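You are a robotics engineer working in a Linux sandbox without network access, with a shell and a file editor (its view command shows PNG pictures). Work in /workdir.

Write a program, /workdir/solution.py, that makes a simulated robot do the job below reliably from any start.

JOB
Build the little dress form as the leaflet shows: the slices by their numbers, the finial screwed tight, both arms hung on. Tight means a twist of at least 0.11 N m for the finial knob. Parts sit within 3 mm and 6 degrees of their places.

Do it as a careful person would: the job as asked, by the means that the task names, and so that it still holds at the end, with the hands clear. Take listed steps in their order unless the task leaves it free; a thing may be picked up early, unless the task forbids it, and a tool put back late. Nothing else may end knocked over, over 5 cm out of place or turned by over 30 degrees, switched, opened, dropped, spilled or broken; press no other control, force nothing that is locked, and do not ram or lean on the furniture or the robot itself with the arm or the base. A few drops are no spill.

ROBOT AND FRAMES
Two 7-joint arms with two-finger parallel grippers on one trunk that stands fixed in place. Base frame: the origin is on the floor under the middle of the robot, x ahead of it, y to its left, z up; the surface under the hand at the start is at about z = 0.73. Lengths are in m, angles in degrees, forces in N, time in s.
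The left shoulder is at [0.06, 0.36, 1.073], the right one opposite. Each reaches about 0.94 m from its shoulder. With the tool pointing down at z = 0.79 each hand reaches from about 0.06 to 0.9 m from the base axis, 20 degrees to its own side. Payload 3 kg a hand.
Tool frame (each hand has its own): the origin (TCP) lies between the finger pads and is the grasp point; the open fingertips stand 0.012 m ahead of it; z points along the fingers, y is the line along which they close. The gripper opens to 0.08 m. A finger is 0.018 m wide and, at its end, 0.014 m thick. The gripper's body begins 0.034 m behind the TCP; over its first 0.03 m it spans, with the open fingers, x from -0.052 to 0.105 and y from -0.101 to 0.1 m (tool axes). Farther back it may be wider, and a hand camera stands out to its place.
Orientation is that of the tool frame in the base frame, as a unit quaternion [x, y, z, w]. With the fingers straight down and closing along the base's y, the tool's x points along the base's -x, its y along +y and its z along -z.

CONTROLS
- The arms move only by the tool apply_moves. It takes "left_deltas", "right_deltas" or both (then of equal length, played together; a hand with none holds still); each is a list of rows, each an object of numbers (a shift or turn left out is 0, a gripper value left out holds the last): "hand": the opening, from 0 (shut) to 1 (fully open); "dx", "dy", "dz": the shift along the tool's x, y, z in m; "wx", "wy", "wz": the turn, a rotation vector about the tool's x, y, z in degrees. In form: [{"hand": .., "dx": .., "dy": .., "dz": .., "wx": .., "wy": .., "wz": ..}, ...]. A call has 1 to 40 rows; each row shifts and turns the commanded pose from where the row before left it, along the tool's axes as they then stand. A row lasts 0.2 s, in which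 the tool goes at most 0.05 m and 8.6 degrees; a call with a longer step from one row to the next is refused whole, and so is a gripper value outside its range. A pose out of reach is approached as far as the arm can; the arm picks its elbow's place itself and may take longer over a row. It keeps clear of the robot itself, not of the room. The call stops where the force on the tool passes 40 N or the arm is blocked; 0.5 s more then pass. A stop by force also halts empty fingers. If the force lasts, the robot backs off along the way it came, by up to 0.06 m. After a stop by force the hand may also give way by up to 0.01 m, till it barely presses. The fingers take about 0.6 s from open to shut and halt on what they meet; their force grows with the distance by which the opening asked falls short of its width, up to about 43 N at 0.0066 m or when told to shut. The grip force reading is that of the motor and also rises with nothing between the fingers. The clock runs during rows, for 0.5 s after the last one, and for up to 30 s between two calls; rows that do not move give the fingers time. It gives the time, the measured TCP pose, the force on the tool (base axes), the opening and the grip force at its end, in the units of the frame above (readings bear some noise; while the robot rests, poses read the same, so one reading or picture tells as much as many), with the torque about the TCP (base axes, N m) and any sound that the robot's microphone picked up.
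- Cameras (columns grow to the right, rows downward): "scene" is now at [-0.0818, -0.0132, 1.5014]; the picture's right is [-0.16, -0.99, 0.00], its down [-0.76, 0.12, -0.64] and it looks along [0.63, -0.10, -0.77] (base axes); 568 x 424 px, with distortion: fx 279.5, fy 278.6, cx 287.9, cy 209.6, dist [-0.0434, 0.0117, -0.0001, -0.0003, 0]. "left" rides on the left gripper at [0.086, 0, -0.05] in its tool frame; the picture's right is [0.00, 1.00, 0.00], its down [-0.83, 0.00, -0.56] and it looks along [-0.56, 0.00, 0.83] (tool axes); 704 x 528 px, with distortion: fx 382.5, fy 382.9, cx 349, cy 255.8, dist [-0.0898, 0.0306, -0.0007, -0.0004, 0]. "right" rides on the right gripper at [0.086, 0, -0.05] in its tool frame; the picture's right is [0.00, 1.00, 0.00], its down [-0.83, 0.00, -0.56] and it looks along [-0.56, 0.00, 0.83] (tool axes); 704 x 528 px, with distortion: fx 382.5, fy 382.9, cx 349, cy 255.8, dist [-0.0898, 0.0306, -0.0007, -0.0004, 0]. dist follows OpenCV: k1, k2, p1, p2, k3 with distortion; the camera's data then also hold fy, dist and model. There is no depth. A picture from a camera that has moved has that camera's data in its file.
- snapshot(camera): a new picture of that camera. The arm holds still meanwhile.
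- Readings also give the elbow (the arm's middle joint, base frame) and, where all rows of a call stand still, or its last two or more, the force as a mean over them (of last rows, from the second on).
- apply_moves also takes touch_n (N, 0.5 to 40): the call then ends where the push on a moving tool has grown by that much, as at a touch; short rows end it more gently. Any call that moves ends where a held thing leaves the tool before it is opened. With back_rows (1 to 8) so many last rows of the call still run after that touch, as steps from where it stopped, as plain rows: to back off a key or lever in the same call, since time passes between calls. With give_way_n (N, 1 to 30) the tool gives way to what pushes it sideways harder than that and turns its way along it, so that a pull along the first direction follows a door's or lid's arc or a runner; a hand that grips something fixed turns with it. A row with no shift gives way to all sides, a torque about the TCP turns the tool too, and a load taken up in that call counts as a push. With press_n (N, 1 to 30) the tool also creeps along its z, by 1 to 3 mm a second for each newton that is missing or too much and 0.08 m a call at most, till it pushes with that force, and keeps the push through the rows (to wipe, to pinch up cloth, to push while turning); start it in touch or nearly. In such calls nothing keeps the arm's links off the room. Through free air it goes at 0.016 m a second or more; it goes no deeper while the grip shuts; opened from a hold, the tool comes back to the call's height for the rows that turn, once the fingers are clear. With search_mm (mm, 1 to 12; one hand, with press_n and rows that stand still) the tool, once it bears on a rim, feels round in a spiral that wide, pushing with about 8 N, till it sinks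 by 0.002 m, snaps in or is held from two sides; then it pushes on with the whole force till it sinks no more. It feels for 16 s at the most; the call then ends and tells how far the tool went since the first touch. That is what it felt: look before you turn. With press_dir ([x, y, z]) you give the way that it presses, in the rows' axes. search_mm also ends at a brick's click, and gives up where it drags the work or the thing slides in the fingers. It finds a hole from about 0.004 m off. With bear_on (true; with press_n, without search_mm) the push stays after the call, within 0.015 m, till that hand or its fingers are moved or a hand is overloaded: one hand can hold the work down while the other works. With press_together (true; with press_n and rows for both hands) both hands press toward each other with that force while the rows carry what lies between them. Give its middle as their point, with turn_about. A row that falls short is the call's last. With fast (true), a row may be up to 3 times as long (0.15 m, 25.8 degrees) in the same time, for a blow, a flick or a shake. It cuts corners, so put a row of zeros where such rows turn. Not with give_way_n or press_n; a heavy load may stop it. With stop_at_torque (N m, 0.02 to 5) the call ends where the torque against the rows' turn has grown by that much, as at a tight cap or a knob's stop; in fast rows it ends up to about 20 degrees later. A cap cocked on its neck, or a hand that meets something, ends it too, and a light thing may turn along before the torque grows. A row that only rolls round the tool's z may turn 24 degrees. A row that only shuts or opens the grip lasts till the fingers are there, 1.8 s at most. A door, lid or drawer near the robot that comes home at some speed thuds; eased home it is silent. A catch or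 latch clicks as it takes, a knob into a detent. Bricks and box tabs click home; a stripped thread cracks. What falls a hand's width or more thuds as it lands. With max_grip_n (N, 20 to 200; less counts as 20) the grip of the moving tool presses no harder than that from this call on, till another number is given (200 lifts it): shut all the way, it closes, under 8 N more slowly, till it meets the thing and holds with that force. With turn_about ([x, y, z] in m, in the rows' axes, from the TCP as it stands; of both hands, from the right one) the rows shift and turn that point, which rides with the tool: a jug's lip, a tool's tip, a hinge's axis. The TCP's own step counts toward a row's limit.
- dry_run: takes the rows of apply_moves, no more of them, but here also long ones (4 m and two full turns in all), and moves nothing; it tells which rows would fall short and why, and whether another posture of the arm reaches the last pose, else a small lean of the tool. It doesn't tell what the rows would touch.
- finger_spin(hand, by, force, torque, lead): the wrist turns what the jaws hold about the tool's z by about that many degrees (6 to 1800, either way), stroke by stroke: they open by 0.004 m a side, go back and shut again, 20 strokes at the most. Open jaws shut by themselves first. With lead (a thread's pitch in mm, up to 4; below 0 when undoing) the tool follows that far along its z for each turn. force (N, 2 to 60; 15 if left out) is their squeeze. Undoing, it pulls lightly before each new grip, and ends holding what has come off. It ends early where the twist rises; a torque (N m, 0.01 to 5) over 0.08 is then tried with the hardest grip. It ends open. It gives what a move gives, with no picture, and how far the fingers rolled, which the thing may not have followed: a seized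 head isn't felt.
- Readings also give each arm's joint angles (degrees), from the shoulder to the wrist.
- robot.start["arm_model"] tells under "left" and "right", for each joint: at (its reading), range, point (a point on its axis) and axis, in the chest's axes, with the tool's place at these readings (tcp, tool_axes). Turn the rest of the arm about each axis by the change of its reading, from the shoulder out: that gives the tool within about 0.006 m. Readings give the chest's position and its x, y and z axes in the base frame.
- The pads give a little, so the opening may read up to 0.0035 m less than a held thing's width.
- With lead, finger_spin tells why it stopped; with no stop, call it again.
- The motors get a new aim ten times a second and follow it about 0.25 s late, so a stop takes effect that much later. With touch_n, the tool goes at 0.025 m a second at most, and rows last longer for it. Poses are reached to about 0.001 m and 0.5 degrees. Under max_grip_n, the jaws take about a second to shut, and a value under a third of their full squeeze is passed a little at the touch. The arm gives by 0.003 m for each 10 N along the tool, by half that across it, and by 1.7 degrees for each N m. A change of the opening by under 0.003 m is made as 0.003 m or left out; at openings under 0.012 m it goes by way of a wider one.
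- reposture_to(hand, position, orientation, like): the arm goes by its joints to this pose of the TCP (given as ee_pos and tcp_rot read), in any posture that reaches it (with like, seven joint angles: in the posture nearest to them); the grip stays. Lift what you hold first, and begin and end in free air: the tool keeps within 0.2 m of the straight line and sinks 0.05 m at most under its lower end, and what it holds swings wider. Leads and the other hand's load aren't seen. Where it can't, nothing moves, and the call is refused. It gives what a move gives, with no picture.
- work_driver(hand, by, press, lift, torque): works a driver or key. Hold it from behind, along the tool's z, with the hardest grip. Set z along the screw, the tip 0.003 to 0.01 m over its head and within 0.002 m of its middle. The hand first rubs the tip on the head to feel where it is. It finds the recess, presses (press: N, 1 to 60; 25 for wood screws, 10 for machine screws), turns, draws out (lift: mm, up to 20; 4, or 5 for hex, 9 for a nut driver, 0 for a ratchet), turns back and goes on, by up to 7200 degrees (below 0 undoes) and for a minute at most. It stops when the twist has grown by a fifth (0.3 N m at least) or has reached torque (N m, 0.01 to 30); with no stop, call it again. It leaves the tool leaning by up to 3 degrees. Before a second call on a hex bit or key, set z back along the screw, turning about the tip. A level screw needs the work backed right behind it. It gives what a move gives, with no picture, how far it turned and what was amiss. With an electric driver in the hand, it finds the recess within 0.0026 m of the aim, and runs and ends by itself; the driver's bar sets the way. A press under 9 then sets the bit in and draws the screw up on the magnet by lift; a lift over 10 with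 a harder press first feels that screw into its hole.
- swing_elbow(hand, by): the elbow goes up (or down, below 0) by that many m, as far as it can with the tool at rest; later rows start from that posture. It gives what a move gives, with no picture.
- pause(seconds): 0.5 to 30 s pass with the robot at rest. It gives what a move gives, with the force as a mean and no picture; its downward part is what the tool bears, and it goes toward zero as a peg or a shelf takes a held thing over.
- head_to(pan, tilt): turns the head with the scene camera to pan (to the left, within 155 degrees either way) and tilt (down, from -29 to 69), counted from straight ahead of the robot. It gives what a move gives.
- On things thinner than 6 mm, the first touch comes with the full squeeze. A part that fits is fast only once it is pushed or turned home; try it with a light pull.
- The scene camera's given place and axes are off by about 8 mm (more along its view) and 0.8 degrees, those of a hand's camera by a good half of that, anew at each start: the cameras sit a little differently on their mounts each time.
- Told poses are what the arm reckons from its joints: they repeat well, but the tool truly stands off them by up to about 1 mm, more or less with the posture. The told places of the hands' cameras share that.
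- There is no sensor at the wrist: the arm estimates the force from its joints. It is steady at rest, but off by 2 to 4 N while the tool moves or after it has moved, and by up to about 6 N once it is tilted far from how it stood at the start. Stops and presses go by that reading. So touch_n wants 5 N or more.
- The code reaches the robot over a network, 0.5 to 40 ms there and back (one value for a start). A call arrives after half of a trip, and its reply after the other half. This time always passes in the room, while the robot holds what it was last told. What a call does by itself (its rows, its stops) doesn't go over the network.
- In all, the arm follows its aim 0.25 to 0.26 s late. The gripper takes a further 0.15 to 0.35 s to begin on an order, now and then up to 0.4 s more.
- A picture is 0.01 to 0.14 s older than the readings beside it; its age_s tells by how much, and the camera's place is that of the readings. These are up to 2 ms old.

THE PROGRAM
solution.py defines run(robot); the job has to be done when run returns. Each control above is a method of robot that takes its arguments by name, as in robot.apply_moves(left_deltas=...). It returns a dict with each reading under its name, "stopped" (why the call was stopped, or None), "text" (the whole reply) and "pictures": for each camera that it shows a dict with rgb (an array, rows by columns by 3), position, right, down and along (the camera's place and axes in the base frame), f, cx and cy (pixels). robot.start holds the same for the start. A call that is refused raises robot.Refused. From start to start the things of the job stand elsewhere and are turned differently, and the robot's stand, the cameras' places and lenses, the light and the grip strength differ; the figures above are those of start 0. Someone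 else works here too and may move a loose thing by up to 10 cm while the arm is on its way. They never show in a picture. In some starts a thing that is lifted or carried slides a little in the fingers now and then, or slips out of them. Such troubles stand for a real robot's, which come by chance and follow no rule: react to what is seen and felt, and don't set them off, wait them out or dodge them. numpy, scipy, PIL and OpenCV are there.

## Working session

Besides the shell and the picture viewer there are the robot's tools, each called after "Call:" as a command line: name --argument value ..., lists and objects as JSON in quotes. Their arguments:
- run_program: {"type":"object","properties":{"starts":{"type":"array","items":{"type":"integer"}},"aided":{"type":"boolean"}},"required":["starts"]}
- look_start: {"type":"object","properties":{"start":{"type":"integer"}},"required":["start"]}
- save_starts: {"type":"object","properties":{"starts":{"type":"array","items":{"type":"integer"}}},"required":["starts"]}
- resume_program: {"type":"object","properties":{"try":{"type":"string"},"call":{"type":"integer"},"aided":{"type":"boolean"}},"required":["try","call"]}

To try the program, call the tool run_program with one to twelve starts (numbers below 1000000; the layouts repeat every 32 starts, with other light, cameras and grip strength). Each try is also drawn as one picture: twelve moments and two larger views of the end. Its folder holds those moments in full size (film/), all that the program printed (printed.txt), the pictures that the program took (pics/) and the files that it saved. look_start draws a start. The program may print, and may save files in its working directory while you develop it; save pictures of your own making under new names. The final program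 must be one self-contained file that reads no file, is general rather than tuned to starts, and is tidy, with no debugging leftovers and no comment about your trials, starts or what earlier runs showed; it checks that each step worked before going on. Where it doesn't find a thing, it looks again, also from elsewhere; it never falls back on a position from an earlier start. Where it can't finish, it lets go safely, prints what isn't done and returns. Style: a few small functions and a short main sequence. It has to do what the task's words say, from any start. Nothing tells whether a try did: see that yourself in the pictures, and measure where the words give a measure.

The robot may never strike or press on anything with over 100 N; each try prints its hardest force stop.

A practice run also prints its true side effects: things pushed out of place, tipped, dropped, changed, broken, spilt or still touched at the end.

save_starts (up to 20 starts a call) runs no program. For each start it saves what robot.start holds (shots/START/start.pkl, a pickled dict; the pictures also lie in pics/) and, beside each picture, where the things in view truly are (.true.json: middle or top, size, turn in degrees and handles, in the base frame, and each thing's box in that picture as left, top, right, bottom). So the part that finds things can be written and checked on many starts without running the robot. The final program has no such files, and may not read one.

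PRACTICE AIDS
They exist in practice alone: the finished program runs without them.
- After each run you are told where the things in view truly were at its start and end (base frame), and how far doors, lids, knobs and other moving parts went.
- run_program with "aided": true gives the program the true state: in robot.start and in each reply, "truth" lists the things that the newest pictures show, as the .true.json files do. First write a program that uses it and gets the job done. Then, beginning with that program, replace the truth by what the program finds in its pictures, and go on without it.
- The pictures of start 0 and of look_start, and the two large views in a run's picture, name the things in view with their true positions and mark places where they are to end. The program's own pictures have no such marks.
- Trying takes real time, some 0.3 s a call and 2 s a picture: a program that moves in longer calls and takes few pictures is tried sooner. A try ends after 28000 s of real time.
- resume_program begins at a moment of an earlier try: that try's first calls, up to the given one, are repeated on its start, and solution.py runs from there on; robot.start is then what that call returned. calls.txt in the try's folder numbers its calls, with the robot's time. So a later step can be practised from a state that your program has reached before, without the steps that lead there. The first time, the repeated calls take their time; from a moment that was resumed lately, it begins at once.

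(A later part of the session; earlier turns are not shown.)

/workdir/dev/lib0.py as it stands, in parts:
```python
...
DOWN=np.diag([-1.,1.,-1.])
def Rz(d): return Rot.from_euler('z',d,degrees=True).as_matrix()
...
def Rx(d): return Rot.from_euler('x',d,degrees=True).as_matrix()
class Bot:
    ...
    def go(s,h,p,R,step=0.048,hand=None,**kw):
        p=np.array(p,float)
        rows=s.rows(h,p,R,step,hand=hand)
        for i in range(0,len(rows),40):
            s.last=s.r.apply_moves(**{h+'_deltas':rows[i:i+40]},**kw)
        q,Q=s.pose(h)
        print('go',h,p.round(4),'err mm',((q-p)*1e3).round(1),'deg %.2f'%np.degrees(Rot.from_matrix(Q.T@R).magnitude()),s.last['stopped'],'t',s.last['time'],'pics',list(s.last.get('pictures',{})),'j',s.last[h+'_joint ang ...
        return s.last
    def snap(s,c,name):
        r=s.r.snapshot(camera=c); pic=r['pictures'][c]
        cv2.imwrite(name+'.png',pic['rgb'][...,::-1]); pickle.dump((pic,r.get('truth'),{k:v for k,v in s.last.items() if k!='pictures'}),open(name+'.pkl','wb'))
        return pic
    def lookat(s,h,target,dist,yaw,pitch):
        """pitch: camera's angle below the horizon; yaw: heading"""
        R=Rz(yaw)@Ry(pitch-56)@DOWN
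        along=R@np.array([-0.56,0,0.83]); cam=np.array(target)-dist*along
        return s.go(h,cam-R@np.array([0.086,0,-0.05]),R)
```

```bash
cd /workdir; cat dev/lib0.py > solution.py; cat >> solution.py <<'E'
def T(b,name,i=0):
    return [t for t in b.r.start['truth'] if t['name']==name][i]
def grip(b,h,v,**kw):
    b.last=b.r.apply_moves(**{h+'_deltas':[{'hand':v}]},**kw)
    print('grip',v,b.last[h+'_finger_gap'],b.last[h+'_grip_force'],b.last['time'])
def show(b,name,depth=0.0):
    b.go('right',[0.5,-0.2,1.02],DOWN)
    R=Rx(95)@DOWN
    b.go('right',[0.5,-0.08,1.02],R); b.snap('right',name+'_own')
    b.lookat('left',[0.5,-0.07+depth,1.02],0.2,-90,15); b.snap('left',name+'_u1')
    b.go('right',[0.5,-0.08,1.02],Rx(60)@DOWN); b.snap('left',name+'_u2')
    b.go('right',[0.5,-0.08,1.05],Rx(20)@DOWN); b.snap('left',name+'_u3')
    b.lookat('left',[0.5,0.1,1.02],0.2,-90,30)
    b.go('right',[0.5,-0.2,1.02],DOWN)
def run(robot):
    b=Bot(robot)
    b.go('left',[0.5,0.3,1.05],DOWN)
    b.go('right',[0.5,-0.2,1.0],DOWN)
    for d in [0,0,0.0003,0.0003,0.0003,0.0003,-0.0003,-0.0003,-0.0003,0.001,0.001,-0.001,-0.001,0.003,-0.003,0,0]:
        b.last=robot.apply_moves(right_deltas=[{'dy':d}]); print(d,b.last['right_ee_pos'],b.last['right_tcp_rot'],b.last['right_ft_force'])
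    for name,z in (('hem slice',0.754),('shoulder slice',0.754),('form neck',0.757),('neck disc',0.753)):
        t=T(b,name); R=Rz((t['yaw']+90)%180-90 if 'slice' in name else 0)@DOWN; c=t['centre']
        b.go('right',[c[0],c[1],0.86],R,hand=1)
        b.go('right',[c[0],c[1],z],R,step=0.02); b.snap('right',name[:4]+name[-1]+'_pre')
        grip(b,'right',0,max_grip_n=25); b.snap('right',name[:4]+name[-1]+'_grip')
        b.go('right',[c[0],c[1],0.9],R,step=0.02)
        show(b,name[:4]+name[-1])
        b.go('right',[c[0],c[1],0.86],R)
        b.go('right',[c[0],c[1],z+0.001],R,step=0.01)
        grip(b,'right',1)
        b.go('right',[c[0],c[1],0.92],R)
    t=T(b,'form arm',1); c=t['centre']; R=Rz(90)@DOWN
    b.go('right',[c[0],c[1],0.92],R,hand=0.6); b.snap('right','arm_pre')
    b.go('right',[c[0],c[1]+0.008,0.838],R,step=0.02)
    grip(b,'right',0,max_grip_n=30); b.snap('right','arm_grip')
    b.go('right',[c[0],c[1]+0.008,0.98],R,step=0.02)
    b.go('right',[0.5,-0.06,1.1],Rz(0)@DOWN)
    b.lookat('left',[0.5,-0.06,1.06],0.2,-90,10); b.snap('left','arm_u1')
    b.go('right',[0.5,-0.06,1.1],Rx(30)@DOWN); b.snap('left','arm_u2')
    b.go('right',[0.5,-0.06,1.1],Rz(90)@DOWN); b.snap('left','arm_u3')
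    b.lookat('left',[0.5,0.1,1.02],0.2,-90,30)
    b.lookat('left',[0.675,-0.2,0.95],0.2,-90,50)
    b.go('left',[0.5,0.3,1.05],DOWN)
E
```

```text
(no output)
```

Call:
run_program --starts '[0]' --aided true

```text
start 0: the program ran to its end; ended at 159 s after 119 calls; force stops 2, the hardest at 45 N; side effects: df arm1 is still touched; picture: runs/005_start0/film.png
truly, at the start (base frame, m): dress form stand middle [0.596, -0.096, 0.78], turned 40.0 degrees; hem slice middle [0.623, -0.276, 0.753], turned -39.0 degrees; hip slice middle [0.463, 0.282, 0.753], turned 21.0 degrees; belly slice middle [0.55, -0.446, 0.753], turned 95.0 degrees; waist slice middle [0.712, 0.051, 0.753], turned 111.0 degrees; midriff slice middle [0.505, -0.322, 0.753], turned -78.0 degrees; rib slice middle [0.697, 0.18, 0.753], turned 104.0 degrees; bust slice middle [0.554, 0.1, 0.753], turned 158.0 degrees; shoulder slice middle [0.434, -0.504, 0.754], turned 157.0 degrees; form neck middle [0.442, -0.236, 0.759], turned 100.0 degrees; neck disc middle [0.46, -0.11, 0.749], turned -90.0 degrees; form arm middle [0.675, -0.515, 0.797], turned -90.0 degrees; form arm middle [0.675, -0.415, 0.797], turned 90.0 degrees; finial knob middle [0.382, -0.011, 0.741], turned -176.0 degrees; dress form leaflet middle [0.895, -0.084, 0.863], turned -88.0 degrees; green work board middle [0.575, -0.11, 0.782], turned -90.0 degrees
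truly, at the end (base frame, m): dress form stand middle [0.596, -0.096, 0.78], turned 40.0 degrees; hem slice middle [0.623, -0.275, 0.753], turned -39.0 degrees; hip slice middle [0.463, 0.282, 0.753], turned 21.0 degrees; belly slice middle [0.55, -0.446, 0.753], turned 95.0 degrees; waist slice middle [0.712, 0.051, 0.753], turned 111.0 degrees; midriff slice middle [0.505, -0.322, 0.753], turned -78.0 degrees; rib slice middle [0.697, 0.18, 0.753], turned 104.0 degrees; bust slice middle [0.554, 0.1, 0.753], turned 158.0 degrees; shoulder slice middle [0.435, -0.502, 0.754], turned 155.0 degrees; form neck middle [0.442, -0.236, 0.759], turned 100.0 degrees; neck disc middle [0.46, -0.109, 0.749], turned -90.0 degrees; form arm middle [0.675, -0.514, 0.797], turned -90.0 degrees; form arm middle [0.508, -0.082, 1.057], turned 86.0 degrees; finial knob middle [0.382, -0.011, 0.741], turned -176.0 degrees; green work board middle [0.575, -0.11, 0.782], turned -90.0 degrees
.0, 46.5, 13.0] F [3.1, -2.0, -0.5]
go left [0.5    0.1742 1.1129] err mm [ 0.4 -1.3 -0.3] deg 0.25 None t 126.3 pics [] j [35.9, -18.3, -19.2, 134.7, 22.9, 57.0, -84.5] F [1.8, -1.5, 0.2]
go right [ 0.5  -0.2   1.02] err mm [0.1 0.1 0.8] deg 0.34 None t 127.4 pics [] j [22.2, -9.8, -2.2, 137.6, -0.6, 52.4, 20.3] F [1.3, 0.1, 2.0]
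go right [ 0.46 -0.11  0.86] err mm [ 0.7  0.2 -0.5] deg 0.16 None t 128.7 pics [] j [32.8, 9.9, -0.8, 142.9, 0.2, 27.1, 31.8] F [3.8, -0.2, 2.1]
go right [ 0.46  -0.11   0.754] err mm [-0.4  1.   0.1] deg 0.11 None t 131.4 pics [] j [32.5, 27.1, -0.3, 140.0, 0.5, 12.9, 31.7] F [3.4, -1.6, 1.2]
grip 1 0.0799 0.0 132.9
go right [ 0.46 -0.11  0.92] err mm [-0.5 -0.2  0.9] deg 0.50 None t 134.2 pics [] j [32.3, 1.0, -0.3, 142.6, 0.3, 36.2, 32.1] F [2.8, 0.3, -0.9]
go right [ 0.675 -0.415  0.92 ] err mm [ 0.8 -0.6  0.5] deg 0.23 None t 136.9 pics [] j [1.1, 22.5, -6.6, 111.5, 3.4, 46.2, -97.5] F [1.6, -1.8, -0.2]
go right [ 0.675 -0.407  0.838] err mm [-0.4  1.2 -0.7] deg 0.14 None t 138.5 pics [] j [2.2, 30.9, -6.6, 112.5, 5.4, 36.9, -97.9] F [2.7, -1.0, 1.4]
grip 0 0.0168 27.2 140.2
go right [ 0.675 -0.407  0.98 ] err mm [-0.1 -1.   0.1] deg 0.18 None t 142.3 pics [] j [2.2, 17.2, -7.1, 109.7, 2.5, 53.2, -96.2] F [2.5, -1.9, -0.3]
go right [ 0.5  -0.06  1.1 ] err mm [1.7 0.4 2. ] deg 0.66 None t 145.0 pics [] j [24.4, -3.5, 9.5, 117.9, 0.9, 65.8, 34.1] F [3.8, -1.2, 0.1]
go left [0.5    0.0415 1.1219] err mm [0.5 2.9 1.3] deg 0.40 None t 146.2 pics [] j [46.0, -11.7, -18.4, 132.0, 52.7, 47.9, -95.4] F [2.8, 2.7, 1.3]
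go right [ 0.5  -0.06  1.1 ] err mm [ 0.1  1.9 -0.5] deg 0.58 None t 147.5 pics [] j [25.1, -9.7, 3.1, 130.3, 35.0, 50.1, 7.5] F [3.2, -2.2, -0.9]
go right [ 0.5  -0.06  1.1 ] err mm [ 0.5 -0.4 -0.1] deg 0.42 None t 150.5 pics [] j [28.4, -3.6, 5.8, 118.4, 0.1, 65.5, -55.7] F [2.4, 0.0, -0.1]
go left [0.5    0.1742 1.1129] err mm [-0.1 -0.2 -0.9] deg 0.42 None t 151.6 pics [] j [35.1, -18.4, -18.6, 135.0, 23.5, 56.8, -85.0] F [1.0, -0.7, 0.4]
go left [ 0.675  -0.162   1.0626] err mm [-64.5 133.   15.1] deg 8.91 stopped in row 7 (right hand): the force on the tool passed its limit at 45 N (the readings are from after the stop) (hand on the other arm); the commanded pose is now the measured one t 155.5 pics [] j [152.4, -54.5, -94.9, 93.2, -46.7, 71.7, -31.4] F [0.9, -1.4, 0.2]
go left [0.5  0.3  1.05] err mm [0.2 1.4 2.3] deg 0.54 None t 158.6 pics [] j [79.8, -41.7, -64.1, 136.9, -40.0, 69.9, 39.2] F [0.4, -0.3, -0.8]
```

```bash
cd /workdir; ls runs; cut -c1-190 $(ls -d runs/* | tail -1)/printed.txt | head -60
```

```text
002_start1
004_start0
005_start0
go left [0.5  0.3  1.05] err mm [-0.2 -0.4 -1. ] deg 0.16 None t 1.8 pics [] j [10.8, -16.4, -2.9, 139.9, -0.8, 56.5, 8.6] F [2.0, -1.1, -1.3]
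go right [ 0.5 -0.2  1. ] err mm [-1.4 -1.2  0. ] deg 0.00 None t 3.8 pics [] j [7.1, -8.7, 12.7, 139.6, 2.6, 48.8, 17.9] F [2.6, 2.5, -0.5]
0 [0.4993, -0.1995, 1.0003] [0.0, 1.0, 0.0, 0.0] [3.5, -0.2, -0.5]
0 [0.4992, -0.1995, 1.0002] [0.0, 1.0, 0.0, 0.0] [3.4, -0.3, -0.5]
0.0003 [0.4992, -0.1995, 1.0002] [0.0, 1.0, 0.0, 0.0] [3.3, -0.2, -0.5]
0.0003 [0.4992, -0.1995, 1.0002] [0.0, 1.0, 0.0, 0.0] [3.4, -0.2, -0.6]
0.0003 [0.4993, -0.1988, 1.0002] [0.0, 1.0, 0.0, 0.0] [2.4, -0.5, -0.1]
0.0003 [0.4992, -0.1988, 1.0001] [0.0, 1.0, 0.0, 0.0] [2.5, -0.6, 0.0]
-0.0003 [0.4992, -0.1988, 1.0001] [0.0, 1.0, 0.0, 0.0] [2.5, -0.5, 0.0]
-0.0003 [0.4992, -0.1988, 1.0001] [0.0, 1.0, 0.0, 0.0] [2.5, -0.5, 0.0]
-0.0003 [0.4991, -0.1997, 1.0002] [0.0, 1.0, 0.0, 0.0] [2.5, 0.6, -0.6]
0.001 [0.499, -0.1987, 1.0002] [0.0, 1.0, 0.0, 0.0] [3.4, 0.5, 0.1]
0.001 [0.4995, -0.1975, 1.0002] [0.0, 1.0, 0.0, 0.0] [2.4, 0.9, 0.8]
-0.001 [0.4991, -0.1988, 1.0] [0.0, 1.0, 0.0, 0.0] [2.2, 0.6, 0.2]
-0.001 [0.4991, -0.1998, 1.0004] [0.0, 1.0, 0.0, 0.0] [3.4, 0.8, -0.1]
0.003 [0.4997, -0.1963, 1.0004] [0.0, 1.0, 0.0, 0.0] [3.2, -1.0, 0.0]
-0.003 [0.4988, -0.2, 1.0002] [0.0, 1.0, 0.0, 0.0] [2.4, -0.1, 0.7]
0 [0.4989, -0.1999, 1.0004] [0.0, 1.0, 0.0, 0.0] [2.4, 0.0, 0.8]
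0 [0.4988, -0.1999, 1.0004] [0.0, 1.0, 0.0, 0.0] [2.2, 0.1, 0.7]
go right [ 0.623 -0.276  0.86 ] err mm [0.3 0.5 0.2] deg 0.22 None t 18.2 pics [] j [3.3, 22.1, 5.1, 123.2, -3.0, 34.9, 49.7] F [2.5, 0.9, -0.6]
go right [ 0.623 -0.276  0.754] err mm [ 0.4 -0.3 -0.9] deg 0.11 None t 19.9 pics [] j [4.8, 36.2, 3.2, 120.4, -4.6, 23.6, 50.6] F [2.8, -0.1, 1.3]
grip 0 0.0521 24.2 21.6
go right [ 0.623 -0.276  0.9  ] err mm [-0.2 -0.3 -0.7] deg 0.11 None t 23.8 pics [] j [3.9, 17.4, 4.6, 123.2, -2.0, 39.6, 48.8] F [3.5, 0.2, -1.0]
go right [ 0.5  -0.2   1.02] err mm [-0.5  0.   0.1] deg 0.43 None t 25.4 pics [] j [8.3, -10.2, 11.6, 138.0, 2.2, 52.0, 18.2] F [1.3, -0.3, -1.1]
go right [ 0.5  -0.08  1.02] err mm [ 0.6 -0.1  1.2] deg 0.56 None t 28.3 pics [] j [13.4, 10.5, -3.9, 139.5, 101.4, 90.4, -60.6] F [1.6, -1.8, 0.5]
go left [0.5    0.0257 1.0905] err mm [-0.3  0.8  0.8] deg 0.49 None t 32.0 pics [] j [45.1, -7.9, -14.5, 131.8, 50.0, 44.2, -93.1] F [2.6, -2.1, -0.7]
go right [ 0.5  -0.08  1.02] err mm [ 0.6  0.4 -0.4] deg 0.27 None t 33.6 pics [] j [19.1, -2.4, 0.0, 138.9, 80.3, 56.1, -38.1] F [1.2, -1.5, 0.0]
go right [ 0.5  -0.08  1.05] err mm [-0.8 -0.6 -0.2] deg 0.19 None t 35.2 pics [] j [18.9, -7.3, 9.2, 133.2, 26.1, 47.2, 11.5] F [2.3, -3.2, -0.9]
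go left [0.5    0.1742 1.1129] err mm [ 0.6 -1.5  0.5] deg 0.36 None t 37.3 pics [] j [33.9, -18.0, -17.3, 134.4, 23.5, 57.5, -84.9] F [2.3, -1.2, 0.5]
go right [ 0.5  -0.2   1.02] err mm [ 1.  -0.4  0.6] deg 0.20 None t 38.4 pics [] j [11.9, -10.0, 7.9, 137.8, 1.6, 52.1, 18.5] F [1.9, -1.0, -1.0]
go right [ 0.623 -0.276  0.86 ] err mm [-0.1 -0.2 -0.8] deg 0.22 None t 39.9 pics [] j [7.3, 22.0, 1.2, 123.3, -0.9, 34.7, 48.3] F [1.7, 0.1, 0.3]
go right [ 0.623 -0.276  0.755] err mm [0.1 0.4 0.3] deg 0.22 None t 42.6 pics [] j [7.9, 35.8, 0.5, 120.6, -1.2, 23.6, 48.5] F [2.1, -1.2, -0.1]
grip 1 0.0799 0.0 43.7
go right [ 0.623 -0.276  0.92 ] err mm [ 0.2  0.6 -0.2] deg 0.49 None t 45.0 pics [] j [7.8, 15.2, 0.8, 122.6, -0.6, 42.2, 47.6] F [1.5, -1.2, 1.3]
go right [ 0.434 -0.504  0.86 ] err mm [0.6 1.1 1.4] deg 0.42 None t 47.8 pics [] j [-9.6, 0.5, -11.2, 156.0, -0.5, 23.8, 2.7] F [3.0, -0.6, 1.6]
go right [ 0.434 -0.504  0.754] err mm [-0.8 -0.5  0.3] deg 0.24 None t 50.3 pics [] j [-15.3, 21.9, -3.2, 152.7, 11.3, 5.4, -6.4] F [4.0, -0.4, 2.1]
grip 0 0.0408 21.5 52.6
go right [ 0.434 -0.504  0.9  ] err mm [-0.6 -0.2 -0.9] deg 0.24 None t 54.8 pics [] j [-10.0, -6.5, -11.6, 156.1, -2.5, 30.2, 3.8] F [2.0, -0.3, -0.3]
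go right [ 0.5  -0.2   1.02] err mm [-0.5 -0.2 -1. ] deg 0.46 None t 57.4 pics [] j [9.9, -10.1, 9.9, 138.1, 2.3, 51.9, 17.9] F [3.5, 1.5, -0.6]
go right [ 0.5  -0.08  1.02] err mm [0.6 1.1 0.2] deg 0.13 None t 61.1 pics [] j [14.8, 10.5, -5.1, 139.4, 101.4, 90.3, -60.0] F [2.8, -2.0, 0.2]
go left [0.5    0.0257 1.0905] err mm [-0.3  1.4 -0.3] deg 0.37 None t 63.2 pics [] j [43.8, -7.7, -13.3, 131.6, 49.7, 44.5, -92.7] F [1.6, -0.4, 0.3]
go right [ 0.5  -0.08  1.02] err mm [-0.6 -0.6  0.3] deg 0.32 None t 64.8 pics [] j [20.4, -2.9, -1.2, 139.4, 80.6, 55.8, -38.5] F [2.7, 0.2, 0.0]
go right [ 0.5  -0.08  1.05] err mm [0.2 0.1 0. ] deg 0.31 None t 66.3 pics [] j [20.0, -7.1, 8.2, 133.0, 25.9, 47.0, 11.8] F [3.3, -1.2, -0.8]
go left [0.5    0.1742 1.1129] err mm [ 0.6 -0.6 -0.7] deg 0.37 None t 68.4 pics [] j [35.7, -18.3, -19.1, 134.8, 23.2, 56.8, -84.9] F [0.7, -1.6, -0.6]
go right [ 0.5  -0.2   1.02] err mm [ 0.6 -0.1 -0.4] deg 0.41 None t 69.8 pics [] j [13.0, -9.9, 6.8, 137.9, 1.7, 51.9, 18.3] F [2.2, 1.9, -0.9]
go right [ 0.434 -0.504  0.86 ] err mm [0.8 1.1 0.7] deg 0.27 None t 72.6 pics [] j [-6.9, 0.6, -13.9, 156.4, 0.0, 22.7, 2.3] F [3.5, -0.8, -0.3]
go right [ 0.434 -0.504  0.755] err mm [-0.3  0.9  6.6] deg 0.13 stopped in row 11 (right hand): the force on the tool passed its limit at 40 N (the readings are from after the stop); the co
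grip 1 0.0797 0.0 77.5
go right [ 0.434 -0.504  0.92 ] err mm [ 0.5 -0.6 -0.7] deg 0.13 None t 78.8 pics [] j [-4.0, -9.9, -17.9, 155.4, -5.5, 34.0, 5.9] F [1.2, -2.5, 0.0]
go right [ 0.442 -0.236  0.86 ] err mm [-1.5  0.5  0.3] deg 0.43 None t 80.7 pics [] j [15.7, 0.7, 2.4, 156.1, 0.0, 23.6, 17.9] F [2.2, -1.5, 0.2]
go right [ 0.442 -0.236  0.757] err mm [ 0.6 -0.3  0.3] deg 0.58 None t 82.4 pics [] j [16.0, 21.3, 1.4, 152.8, -1.5, 5.8, 19.1] F [2.8, -0.2, 0.1]
grip 0 0.0259 23.8 85.2
go right [ 0.442 -0.236  0.9  ] err mm [-0.6  0.3  0.8] deg 0.56 None t 87.3 pics [] j [16.1, -6.5, 2.1, 155.9, -0.6, 30.5, 18.6] F [2.9, -1.9, -1.7]
go right [ 0.5  -0.2   1.02] err mm [ 0.4 -0.4 -0.2] deg 0.34 None t 88.6 pics [] j [16.8, -9.8, 3.1, 137.8, 0.9, 52.2, 19.1] F [0.1, -1.3, -1.1]
go right [ 0.5  -0.08  1.02] err mm [ 0.5 -0.2 -0.2] deg 0.62 None t 91.5 pics [] j [21.2, 10.5, -11.7, 139.8, 102.4, 91.0, -60.3] F [1.6, 0.4, 0.7]
go left [0.5    0.0257 1.0905] err mm [ 0.3  1.3 -0.3] deg 0.37 None t 93.7 pics [] j [45.8, -7.5, -15.4, 131.3, 49.5, 45.0, -92.9] F [1.7, -1.1, -0.4]
go right [ 0.5  -0.08  1.02] err mm [ 0.5 -0.4  0.2] deg 0.20 None t 95.2 pics [] j [26.8, -2.5, -7.8, 139.0, 80.2, 56.1, -38.5] F [2.1, -1.3, 2.7]
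go right [ 0.5  -0.08  1.05] err mm [0.2 0.7 0.3] deg 0.20 None t 96.9 pics [] j [26.4, -7.0, 1.9, 132.9, 24.9, 47.0, 12.3] F [1.7, -2.5, -2.3]
go left [0.5    0.1742 1.1129] err mm [-0.5 -0.8 -0.7] deg 0.55 None t 99.0 pics [] j [34.5, -18.6, -17.9, 135.2, 23.6, 56.4, -84.9] F [2.5, -0.6, 1.0]
go right [ 0.5  -0.2   1.02] err mm [-0.4 -1.   0.2] deg 0.16 None t 100.1 pics [] j [19.1, -10.1, 0.8, 138.1, 0.3, 52.0, 19.6] F [2.8, 2.4, 1.3]
```

```bash
cd /workdir/runs/005_start0; cat > /workdir/dev/mont.py <<'E'
import sys,cv2,numpy as np
def mont(files,cols=3,w=620,crop=None,out='/workdir/dev/m.png',flip=True):
    T=[]
    for f in files:
        im=cv2.imread(f) if isinstance(f,str) else f
        if crop: im=im[crop[1]:crop[3],crop[0]:crop[2]]
        if flip: im=im[::-1,::-1]
        im=cv2.resize(im,(w,int(w*im.shape[0]/im.shape[1])),interpolation=cv2.INTER_CUBIC if w>im.shape[1] else cv2.INTER_AREA)
        if isinstance(f,str): cv2.putText(im,f[-28:],(4,14),0,0.5,(0,255,255),1)
        T.append(im)
    while len(T)%cols: T.append(0*T[0])
    cv2.imwrite(out,np.vstack([np.hstack(T[i:i+cols]) for i in range(0,len(T),cols)]))
E
PYTHONPATH=/workdir/dev python3 -c "
from mont import *
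mont([n+s+'.png' for n in ('hem e','shoue','formk','neckc') for s in ('_grip','_u1','_u3')]+['arm_grip.png','arm_u1.png','arm_u2.png'],3,520)
"
```

```text
Traceback (most recent call last):
  File "<string>", line 2, in <module>
    from mont import *
  File "/workdir/dev/mont.py", line 1, in <module>
    import sys,cv2,numpy as np
ModuleNotFoundError: No module named 'cv2'
```

View /workdir/dev/m.png

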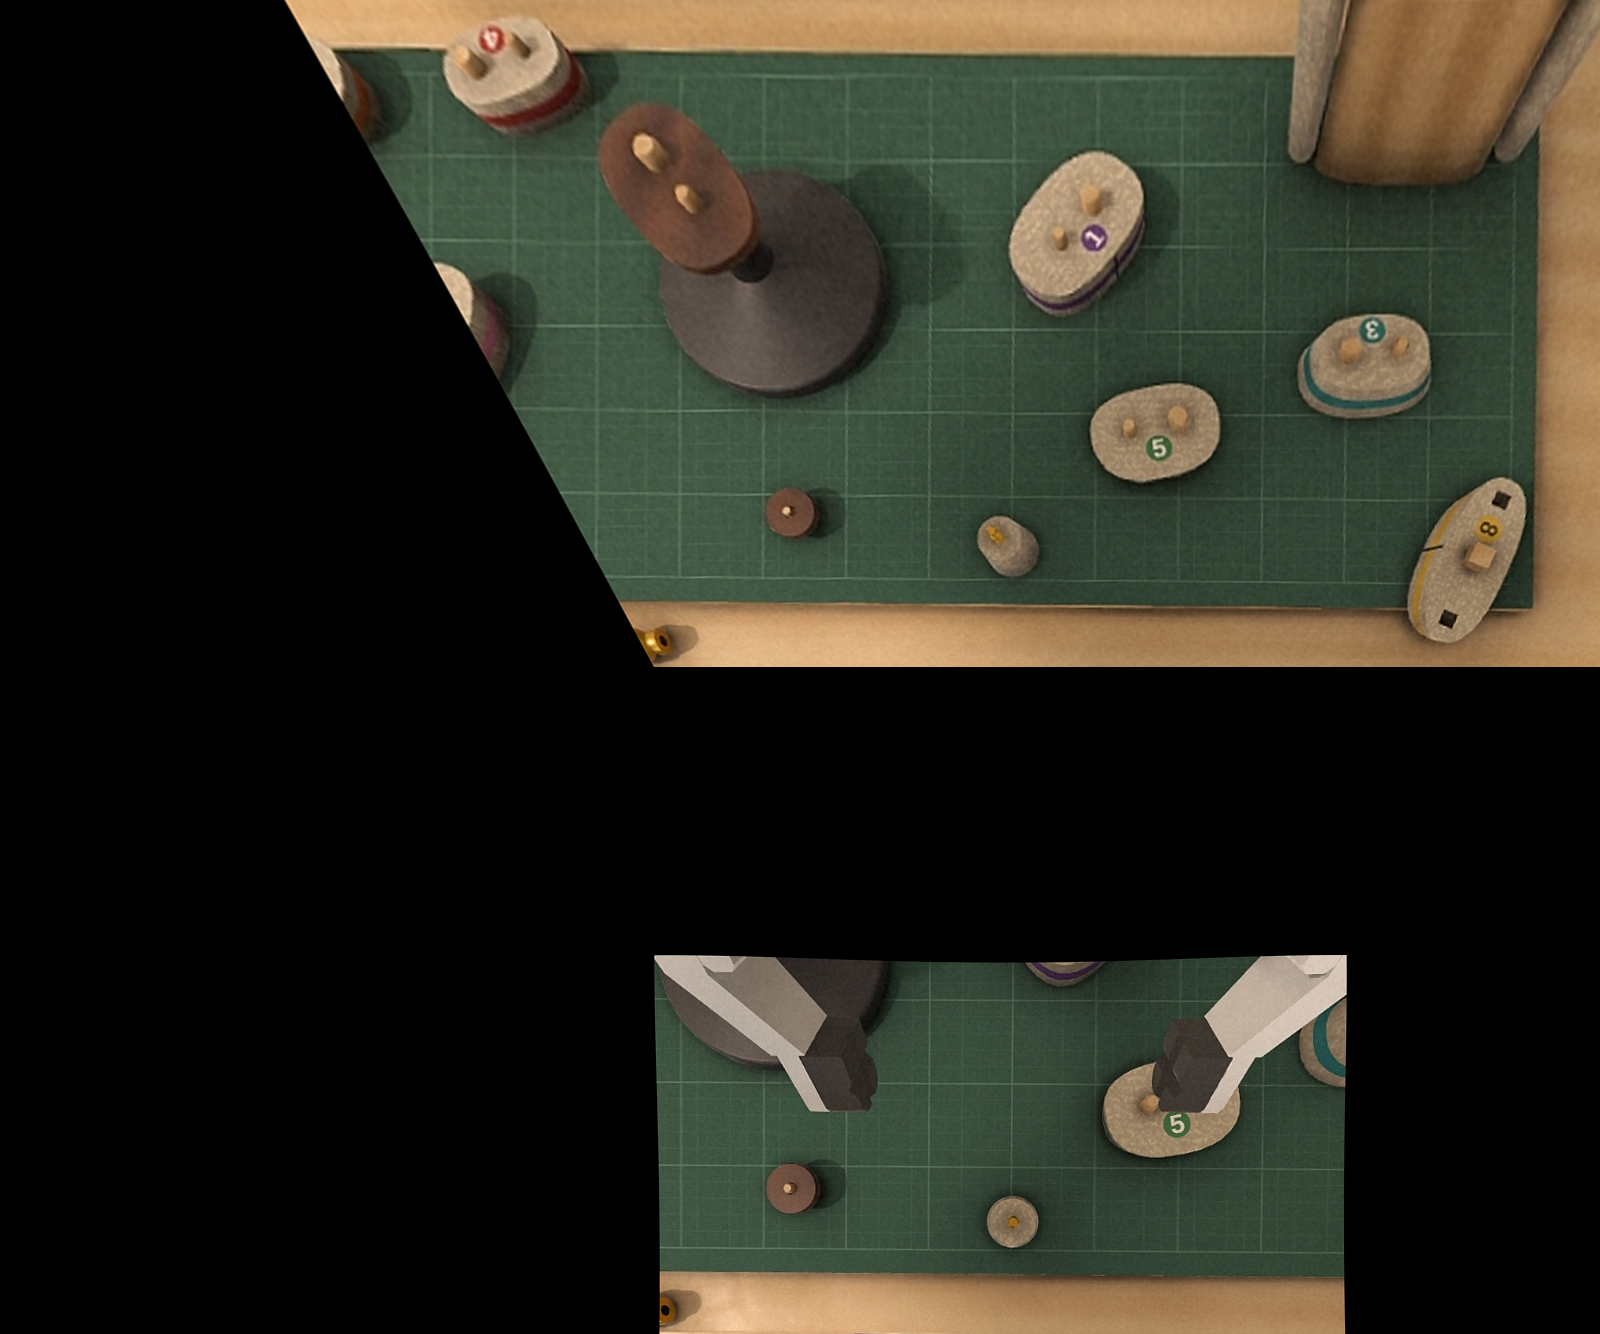

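```bash
cd /workdir/dev; echo $PYTHONPATH; python3 -c "
from mont import *
d='../runs/005_start0/'
mont([d+f for f in [n+s+'.png' for n in ('hem e','shoue','formk','neckc') for s in ('_grip','_u1','_u3')]+['arm_grip.png','arm_u1.png','arm_u2.png']],3,520)
"
```

```text
(no output)
```

View /workdir/dev/m.png

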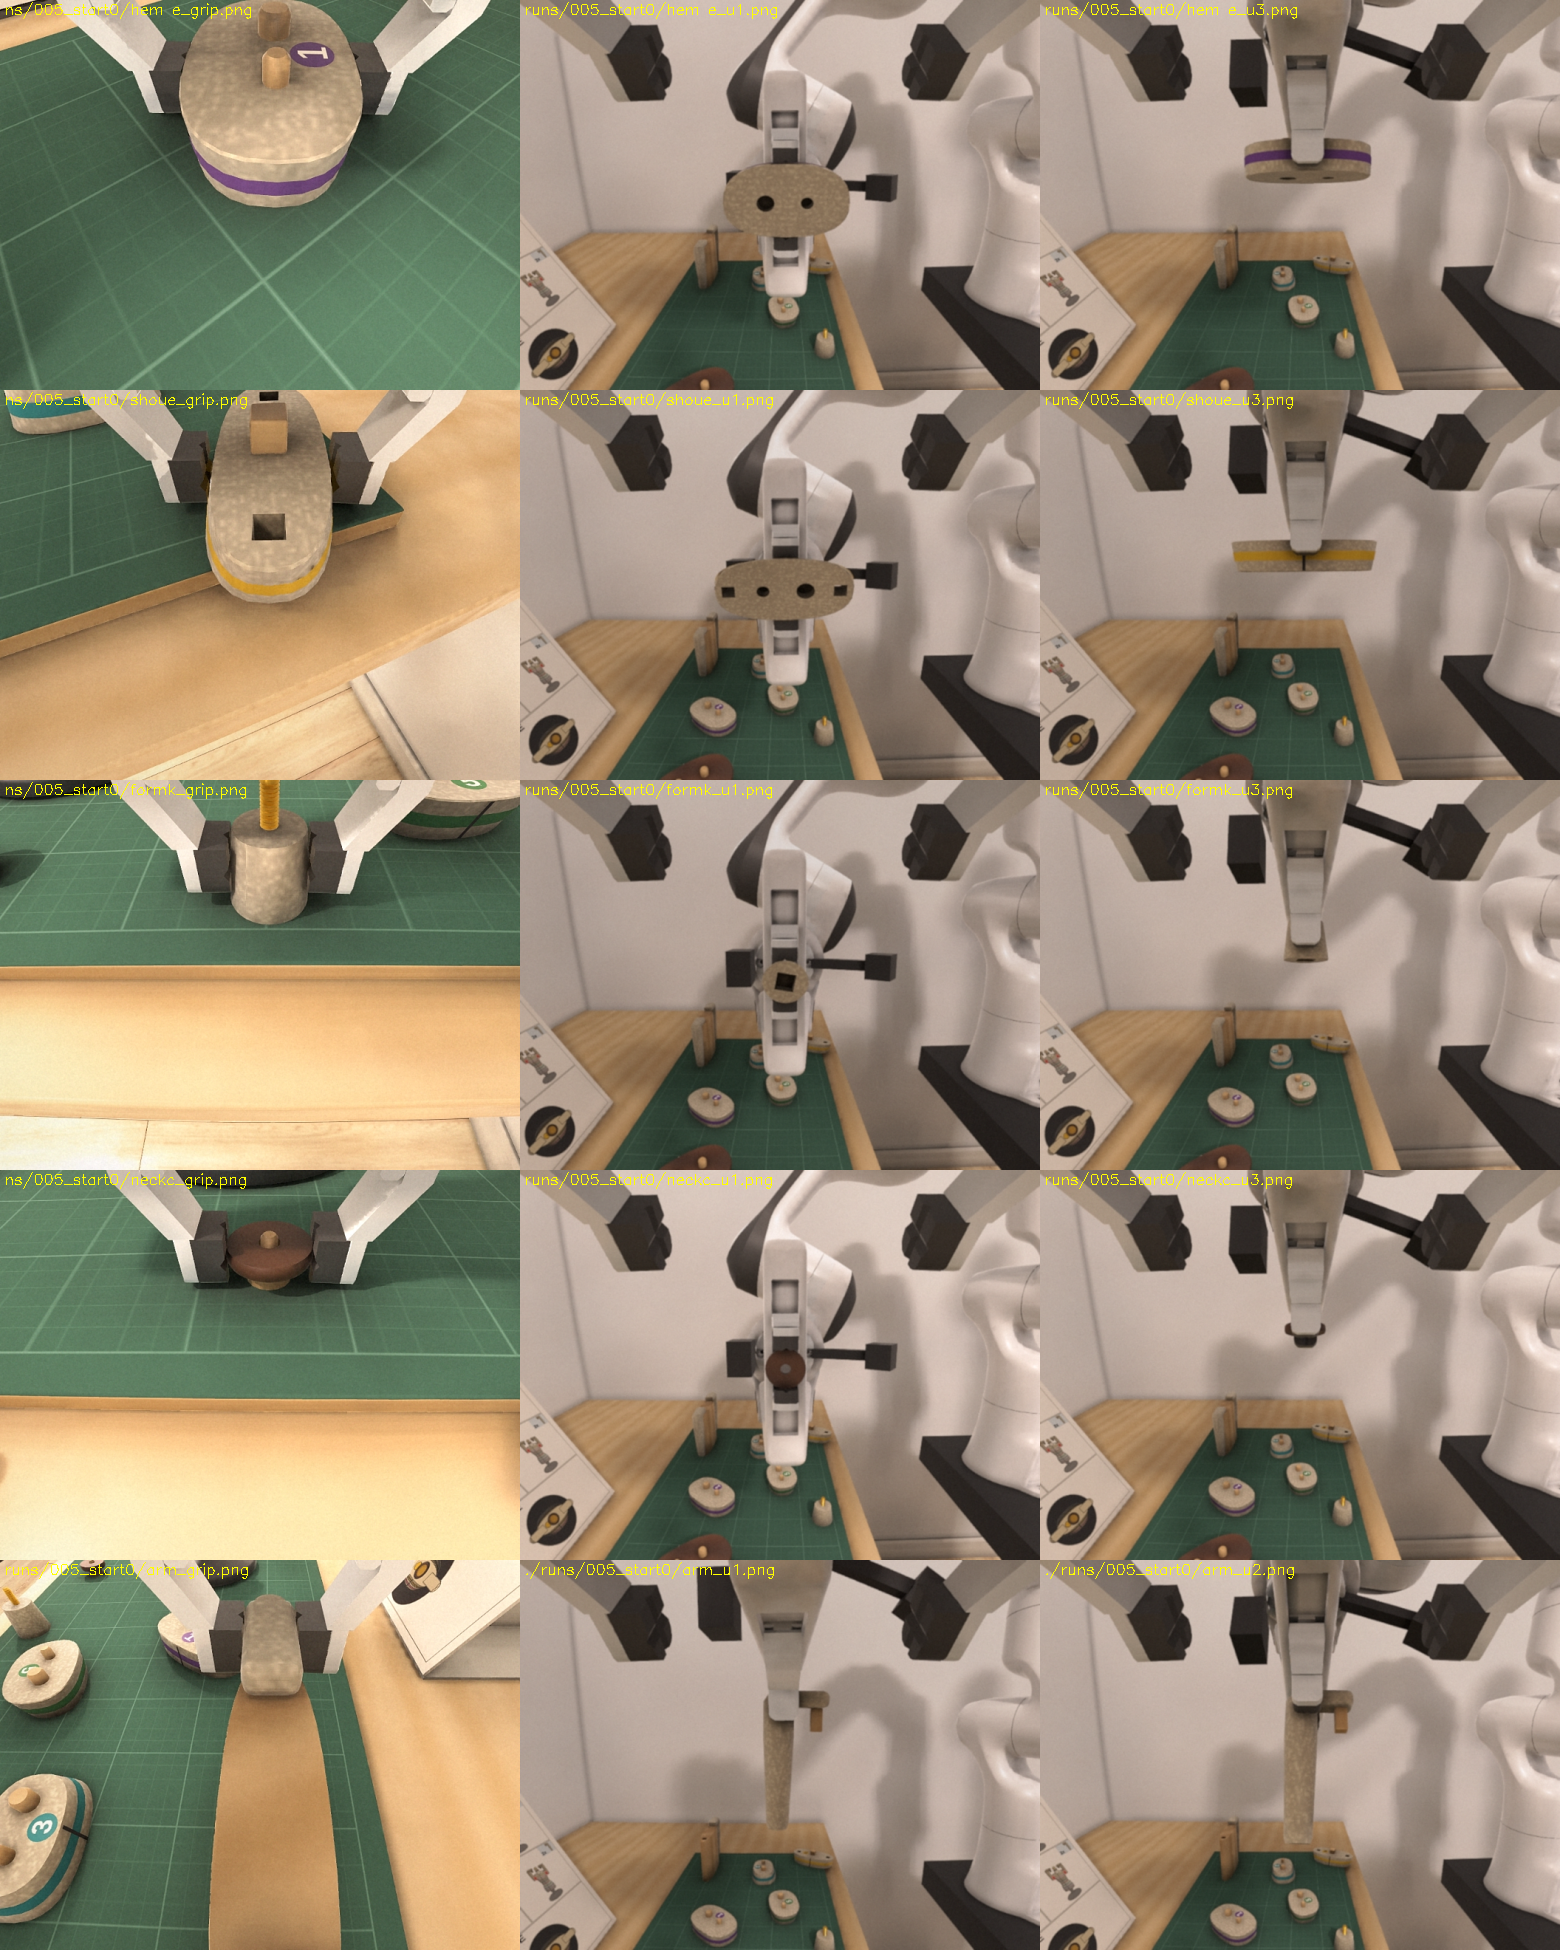

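```bash
cd /workdir/dev; cat > calib0.py <<'E'
import numpy as np, cv2, pickle, glob
from scipy.spatial.transform import Rotation as Rot
from scipy.optimize import least_squares
def pose(p=(0,0,0),R=np.eye(3)):
    T=np.eye(4); T[:3,:3]=R; T[:3,3]=p; return T
def twist(v): return pose(v[:3],Rot.from_rotvec(v[3:6]).as_matrix())
def app(T,P): return np.asarray(P)@T[:3,:3].T+T[:3,3]
inv=np.linalg.inv
class View:
    def __init__(s,pic):
        s.pic=pic; s.rgb=pic['rgb'].astype(np.float32)
        s.told=pose(pic['position'],Rot.from_matrix(np.array([pic['right'],pic['down'],pic['along']]).T).as_matrix()); s.T=s.told
    def proj(s,P,T=None):
        pic=s.pic; q=app(inv(s.T if T is None else T),P)
        z=np.maximum(q[...,2],1e-3)
        x,y=q[...,0]/z,q[...,1]/z; r2=np.minimum(x*x+y*y,3); k1,k2,p1,p2,k3=pic['dist']
        k=1+r2*(k1+r2*(k2+r2*k3))
        return np.stack([pic['f']*(x*k+2*p1*x*y+p2*(r2+2*x*x))+pic['cx'],pic['fy']*(y*k+p1*(r2+2*y*y)+2*p2*x*y)+pic['cy']],-1)
    def ray(s,uv):
        p=s.pic; K=np.array([[p['f'],0,p['cx']],[0,p['fy'],p['cy']],[0,0,1]])
        n=cv2.undistortPointsIter(np.asarray(uv,float).reshape(-1,1,2),K,np.array(p['dist']),None,None,(3,30,1e-9)).reshape(-1,2)
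        return np.c_[n,np.ones(len(n))]@s.T[:3,:3].T
    def sample(s,uv,img=None):
        img=s.rgb if img is None else img
        sh=uv.shape[:-1]; u=uv.reshape(-1,sh[-1],2).astype(np.float32)
        return cv2.remap(img,u[...,0],u[...,1],cv2.INTER_CUBIC).reshape(sh+img.shape[2:])
def green(c): return (c[...,1]>1.08*c[...,0])&(c[...,1]>c[...,2])
XS=np.arange(-0.15,0.151,0.05); YS=np.arange(-0.43,0.44,0.05)
def segs():
    A=[((x,y+0.025,0),(1,0,0)) for x in XS for y in YS[:-1]]+[((x+0.025,y,0),(0,1,0)) for x in XS[:-1] for y in YS]
    A=np.array(A); return A[:,0],A[:,1]
def measure(v,B,reach):
    C,N=segs(); D=np.cross(N,(0,0,1))
    o=np.linspace(-reach,reach,int(reach/0.00025)*2+1); a=np.linspace(-0.018,0.018,25)
    P=C[:,None,None]+o[None,:,None,None]*N[:,None,None]+a[None,None,:,None]*D[:,None,None]
    uv=v.proj(app(B,P))
    ok=((uv>2)&(uv<[701,525])).all((1,2,3))
    if not ok.any(): return C[:0],N[:0],C[:0]
    C,N,uv=C[ok],N[ok],uv[ok]
    c=v.sample(uv); g=green(c).mean((1,2))
    prof=np.log(c.sum(-1)+3).mean(-1)
    from scipy.ndimage import gaussian_filter1d as gf
    r=gf(prof,2,axis=1,mode='nearest')-gf(prof,8,axis=1,mode='nearest')
    i=r[:,1:-1].argmax(1)+1; k=np.arange(len(r))
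    a0,a1,a2=r[k,i-1],r[k,i],r[k,i+1]
    off=o[i]+0.00025*np.clip(0.5*(a0-a2)/np.minimum(a0-2*a1+a2,-1e-9),-1,1)
    ok=(g>0.98)&(a1>0.03)
    return C[ok],N[ok],v.ray(v.proj(app(B,C+off[:,None]*N)))[ok]@v.T[:3,:3]
def resid(T,B,m):
    C,N,d=m; M=inv(B)@T; d=d@M[:3,:3].T; P=M[:3,3]-d*(M[2,3]/d[:,2])[:,None]
    return ((P-C)*N).sum(1)
def calibrate(views,B0,fixz=False,verbose=True):
    x=np.zeros(10)
    def Bof(x): return B0@twist([x[6],x[7],0 if fixz else x[9],0,0,x[8]])
    for reach in (0.012,0.006,0.003,0.003):
        for v in views: v.T=v.told@twist(x)
        M=[measure(v,Bof(x),reach) for v in views]
        f=lambda x:np.concatenate([resid(v.told@twist(x),Bof(x),m) for v,m in zip(views,M)]+[x*0.01])*1e3
        x=least_squares(f,x,loss='cauchy',f_scale=reach*150).x
    for v in views: v.T=v.told@twist(x)
    if verbose:
      print('mount mm',(x[:3]*1e3).round(2),'deg',np.degrees(x[3:6]).round(3),'board',Bof(x)[:3,3].round(4),np.degrees(x[8]).round(2))
    return x,Bof(x),M
def own(v,B,m):
    x=least_squares(lambda x:resid(pose(x[:3])@v.T@twist(np.r_[0,0,0,x[3:]]),B,m)*1e3,np.zeros(6),loss='cauchy',f_scale=0.2).x
    return x,pose(x[:3])@v.T@twist(np.r_[0,0,0,x[3:]])
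if __name__=='__main__':
    F=[f for f in sorted(glob.glob('../runs/004_start0/*_[ab].pkl'))]+glob.glob('../runs/005_start0/*_pre.pkl')
    V=[View(pickle.load(open(f,'rb'))[0]) for f in F]
    x,B,M=calibrate(V,pose((0.575,-0.11,0.739)))
    for f,v,m in zip(F,V,M):
        r=resid(v.T,B,m)*1e3
        if len(r)<8: continue
        y,T=own(v,B,m); r2=resid(T,B,m)*1e3
        print(f[-16:],len(r),'rms %.2f own %.3f'%(np.median(abs(r))*1.5,np.median(abs(r2))*1.5),(y[:3]*1e3).round(2),np.degrees(y[3:]).round(2))
    C=np.concatenate([m[0] for m in M]);N=np.concatenate([m[1] for m in M]);r=np.concatenate([resid(v.T,B,m) for v,m in zip(V,M)])*1e3
    for ax in (0,1):
        s=N[:,ax]==1
        print([(float(round(c,3)),int((abs(C[s,ax]-c)<1e-6).sum()),float(np.median(r[s][abs(C[s,ax]-c)<1e-6]).round(2))) for c in np.unique(C[s,ax].round(6))])
E
python3 calib0.py
```

```text
mount mm [2.25 1.58 0.62] deg [ 0.416  0.309 -0.439] board [ 0.5755 -0.1032  0.7374] -0.0
start0/arm_a.pkl 23 rms 0.22 own 0.054 [0.04 0.89 0.71] [ 0.03 -0.19 -0.04]
start0/arm_b.pkl 31 rms 0.53 own 0.120 [0.19 0.08 0.1 ] [ 0.1  -0.15  0.05]
tart0/disc_a.pkl 53 rms 0.49 own 0.076 [-0.14  0.44 -0.05] [ 0.04 -0.12 -0.  ]
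tart0/disc_b.pkl 34 rms 0.35 own 0.058 [ 0.52  0.55 -0.09] [ 0.07 -0.1   0.02]
rt0/finial_a.pkl 41 rms 0.18 own 0.097 [ 0.05  0.25 -0.  ] [ 0.02 -0.05  0.  ]
rt0/finial_b.pkl 18 rms 0.41 own 0.042 [ 1.47 -0.27  0.49] [0.36 0.04 0.01]
start0/hem_a.pkl 39 rms 0.24 own 0.104 [-0.1  -0.12  0.03] [-0.06  0.05  0.02]
start0/hem_b.pkl 42 rms 0.26 own 0.088 [ 0.1  -0.19 -0.21] [0.07 0.08 0.03]
tart0/neck_a.pkl 65 rms 0.35 own 0.141 [0.19 0.14 0.15] [0.01 0.01 0.01]
tart0/neck_b.pkl 36 rms 0.35 own 0.074 [ 0.06 -0.3  -0.19] [-0.05  0.04  0.01]
0/shoulder_a.pkl 28 rms 0.31 own 0.081 [-0.04 -0.14  0.92] [ 0.14  0.09 -0.01]
0/shoulder_b.pkl 14 rms 0.27 own 0.038 [1.15 0.79 0.64] [ 0.3  -0.18  0.07]
art0/stand_a.pkl 55 rms 0.20 own 0.097 [ 0.17 -0.16 -0.02] [ 0.02 -0.01  0.02]
art0/stand_b.pkl 75 rms 0.19 own 0.054 [0.21 0.12 0.22] [ 0.07 -0.04  0.01]
art0/arm_pre.pkl 62 rms 0.18 own 0.086 [ 0.43  0.29 -0.2 ] [ 0.01  0.07 -0.01]
t0/neckc_pre.pkl 12 rms 0.30 own 0.069 [-0.04  0.3  -0.09] [ 0.05 -0.09  0.01]
[(-0.15, 61, -0.12), (-0.1, 55, -0.16), (-0.05, 54, 0.02), (0.0, 40, -0.01), (0.05, 37, 0.0), (0.1, 41, 0.02), (0.15, 51, 0.04)]
[(-0.43, 9, 0.05), (-0.38, 8, -0.01), (-0.33, 12, -0.15), (-0.28, 25, -0.27), (-0.23, 27, -0.2), (-0.18, 27, 0.2), (-0.13, 34, 0.17), (-0.08, 45, 0.03), (-0.03, 20, -0.19), (0.02, 19, -0.22), (0.07, 22, 0.08), (0.12, 23, 0.22), (0.17, 18, 0.14), (0.22, 6, 0.05), (0.27, 5, 0.04), (0.32, 1, 0.33)]/workdir/dev/calib0.py:41: RuntimeWarning: invalid value encountered in log
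  prof=np.log(c.sum(-1)+3).mean(-1)
```

```bash
cd /workdir/dev; sed -i 's/YS=np.arange(-0.43,0.44,0.05)/YS=np.arange(-0.425,0.44,0.05)/; s/np.log(c.sum(-1)+3)/np.log(np.maximum(c.sum(-1),0)+3)/' calib0.py; cat > t1.py <<'E'
from calib0 import *
MOUNT=pose((0.086,0,-0.05),np.array([[0,1,0],[-0.827,0,-0.562],[-0.562,0,0.827]]).T); MOUNT[:3,:3]=Rot.from_matrix(MOUNT[:3,:3]).as_matrix()
F=[f for f in sorted(glob.glob('../runs/004_start0/*_[ab].pkl'))]+glob.glob('../runs/005_start0/*_pre.pkl')
for mode in (0,1):
    V=[]
    for f in F:
        p,_,l=pickle.load(open(f,'rb')); v=View(p)
        if mode:
            T=v.told@inv(MOUNT); print((T[:3,3]-l['right_ee_pos']).round(4)*1e3,end=' '); T[:3,3]=l['right_ee_pos']; v.told=T@MOUNT
        V.append(v)
    x,B,M=calibrate(V,pose((0.575,-0.11,0.739)))
    r=np.concatenate([resid(v.T,B,m) for v,m in zip(V,M)])*1e3
    print(mode,np.median(abs(r))*1.5, np.sqrt(np.mean(np.minimum(r**2,1))))
E
python3 t1.py
```

```text
mount mm [2.25 1.58 0.62] deg [ 0.416  0.309 -0.439] board [ 0.5755 -0.1082  0.7374] -0.0
0 0.28615050276168885 0.2752385634679398
[ 0.4  1.1 -1.1] [ 0.8  1.6 -1.1] [ 0.6  1.4 -1.3] [ 0.5  1.2 -0.9] [ 0.6  1.3 -1. ] [ 0.5  1.3 -1. ] [ 0.5  1.4 -1.1] [ 0.8  1.5 -1.2] [ 0.3  1.4 -1.1] [ 0.4  1.4 -1.3] [ 0.4  1.3 -1.2] [ 0.6  1.4 -1. ] [ 0.3  1.6 -1.1] [ 0.8  1.5 -1.4] [ 0.2  1.5 -1. ] [ 0.8  1.5 -1.2] [ 0.4  1.4 -1. ] [ 0.7  1.4 -1.2] [ 0.4  1.6 -0.8] mount mm [1.97 1.71 0.19] deg [ 0.409  0.319 -0.437] board [ 0.575  -0.1099  0.739 ] 0.01
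1 0.20200434057870628 0.24498548105689136
```

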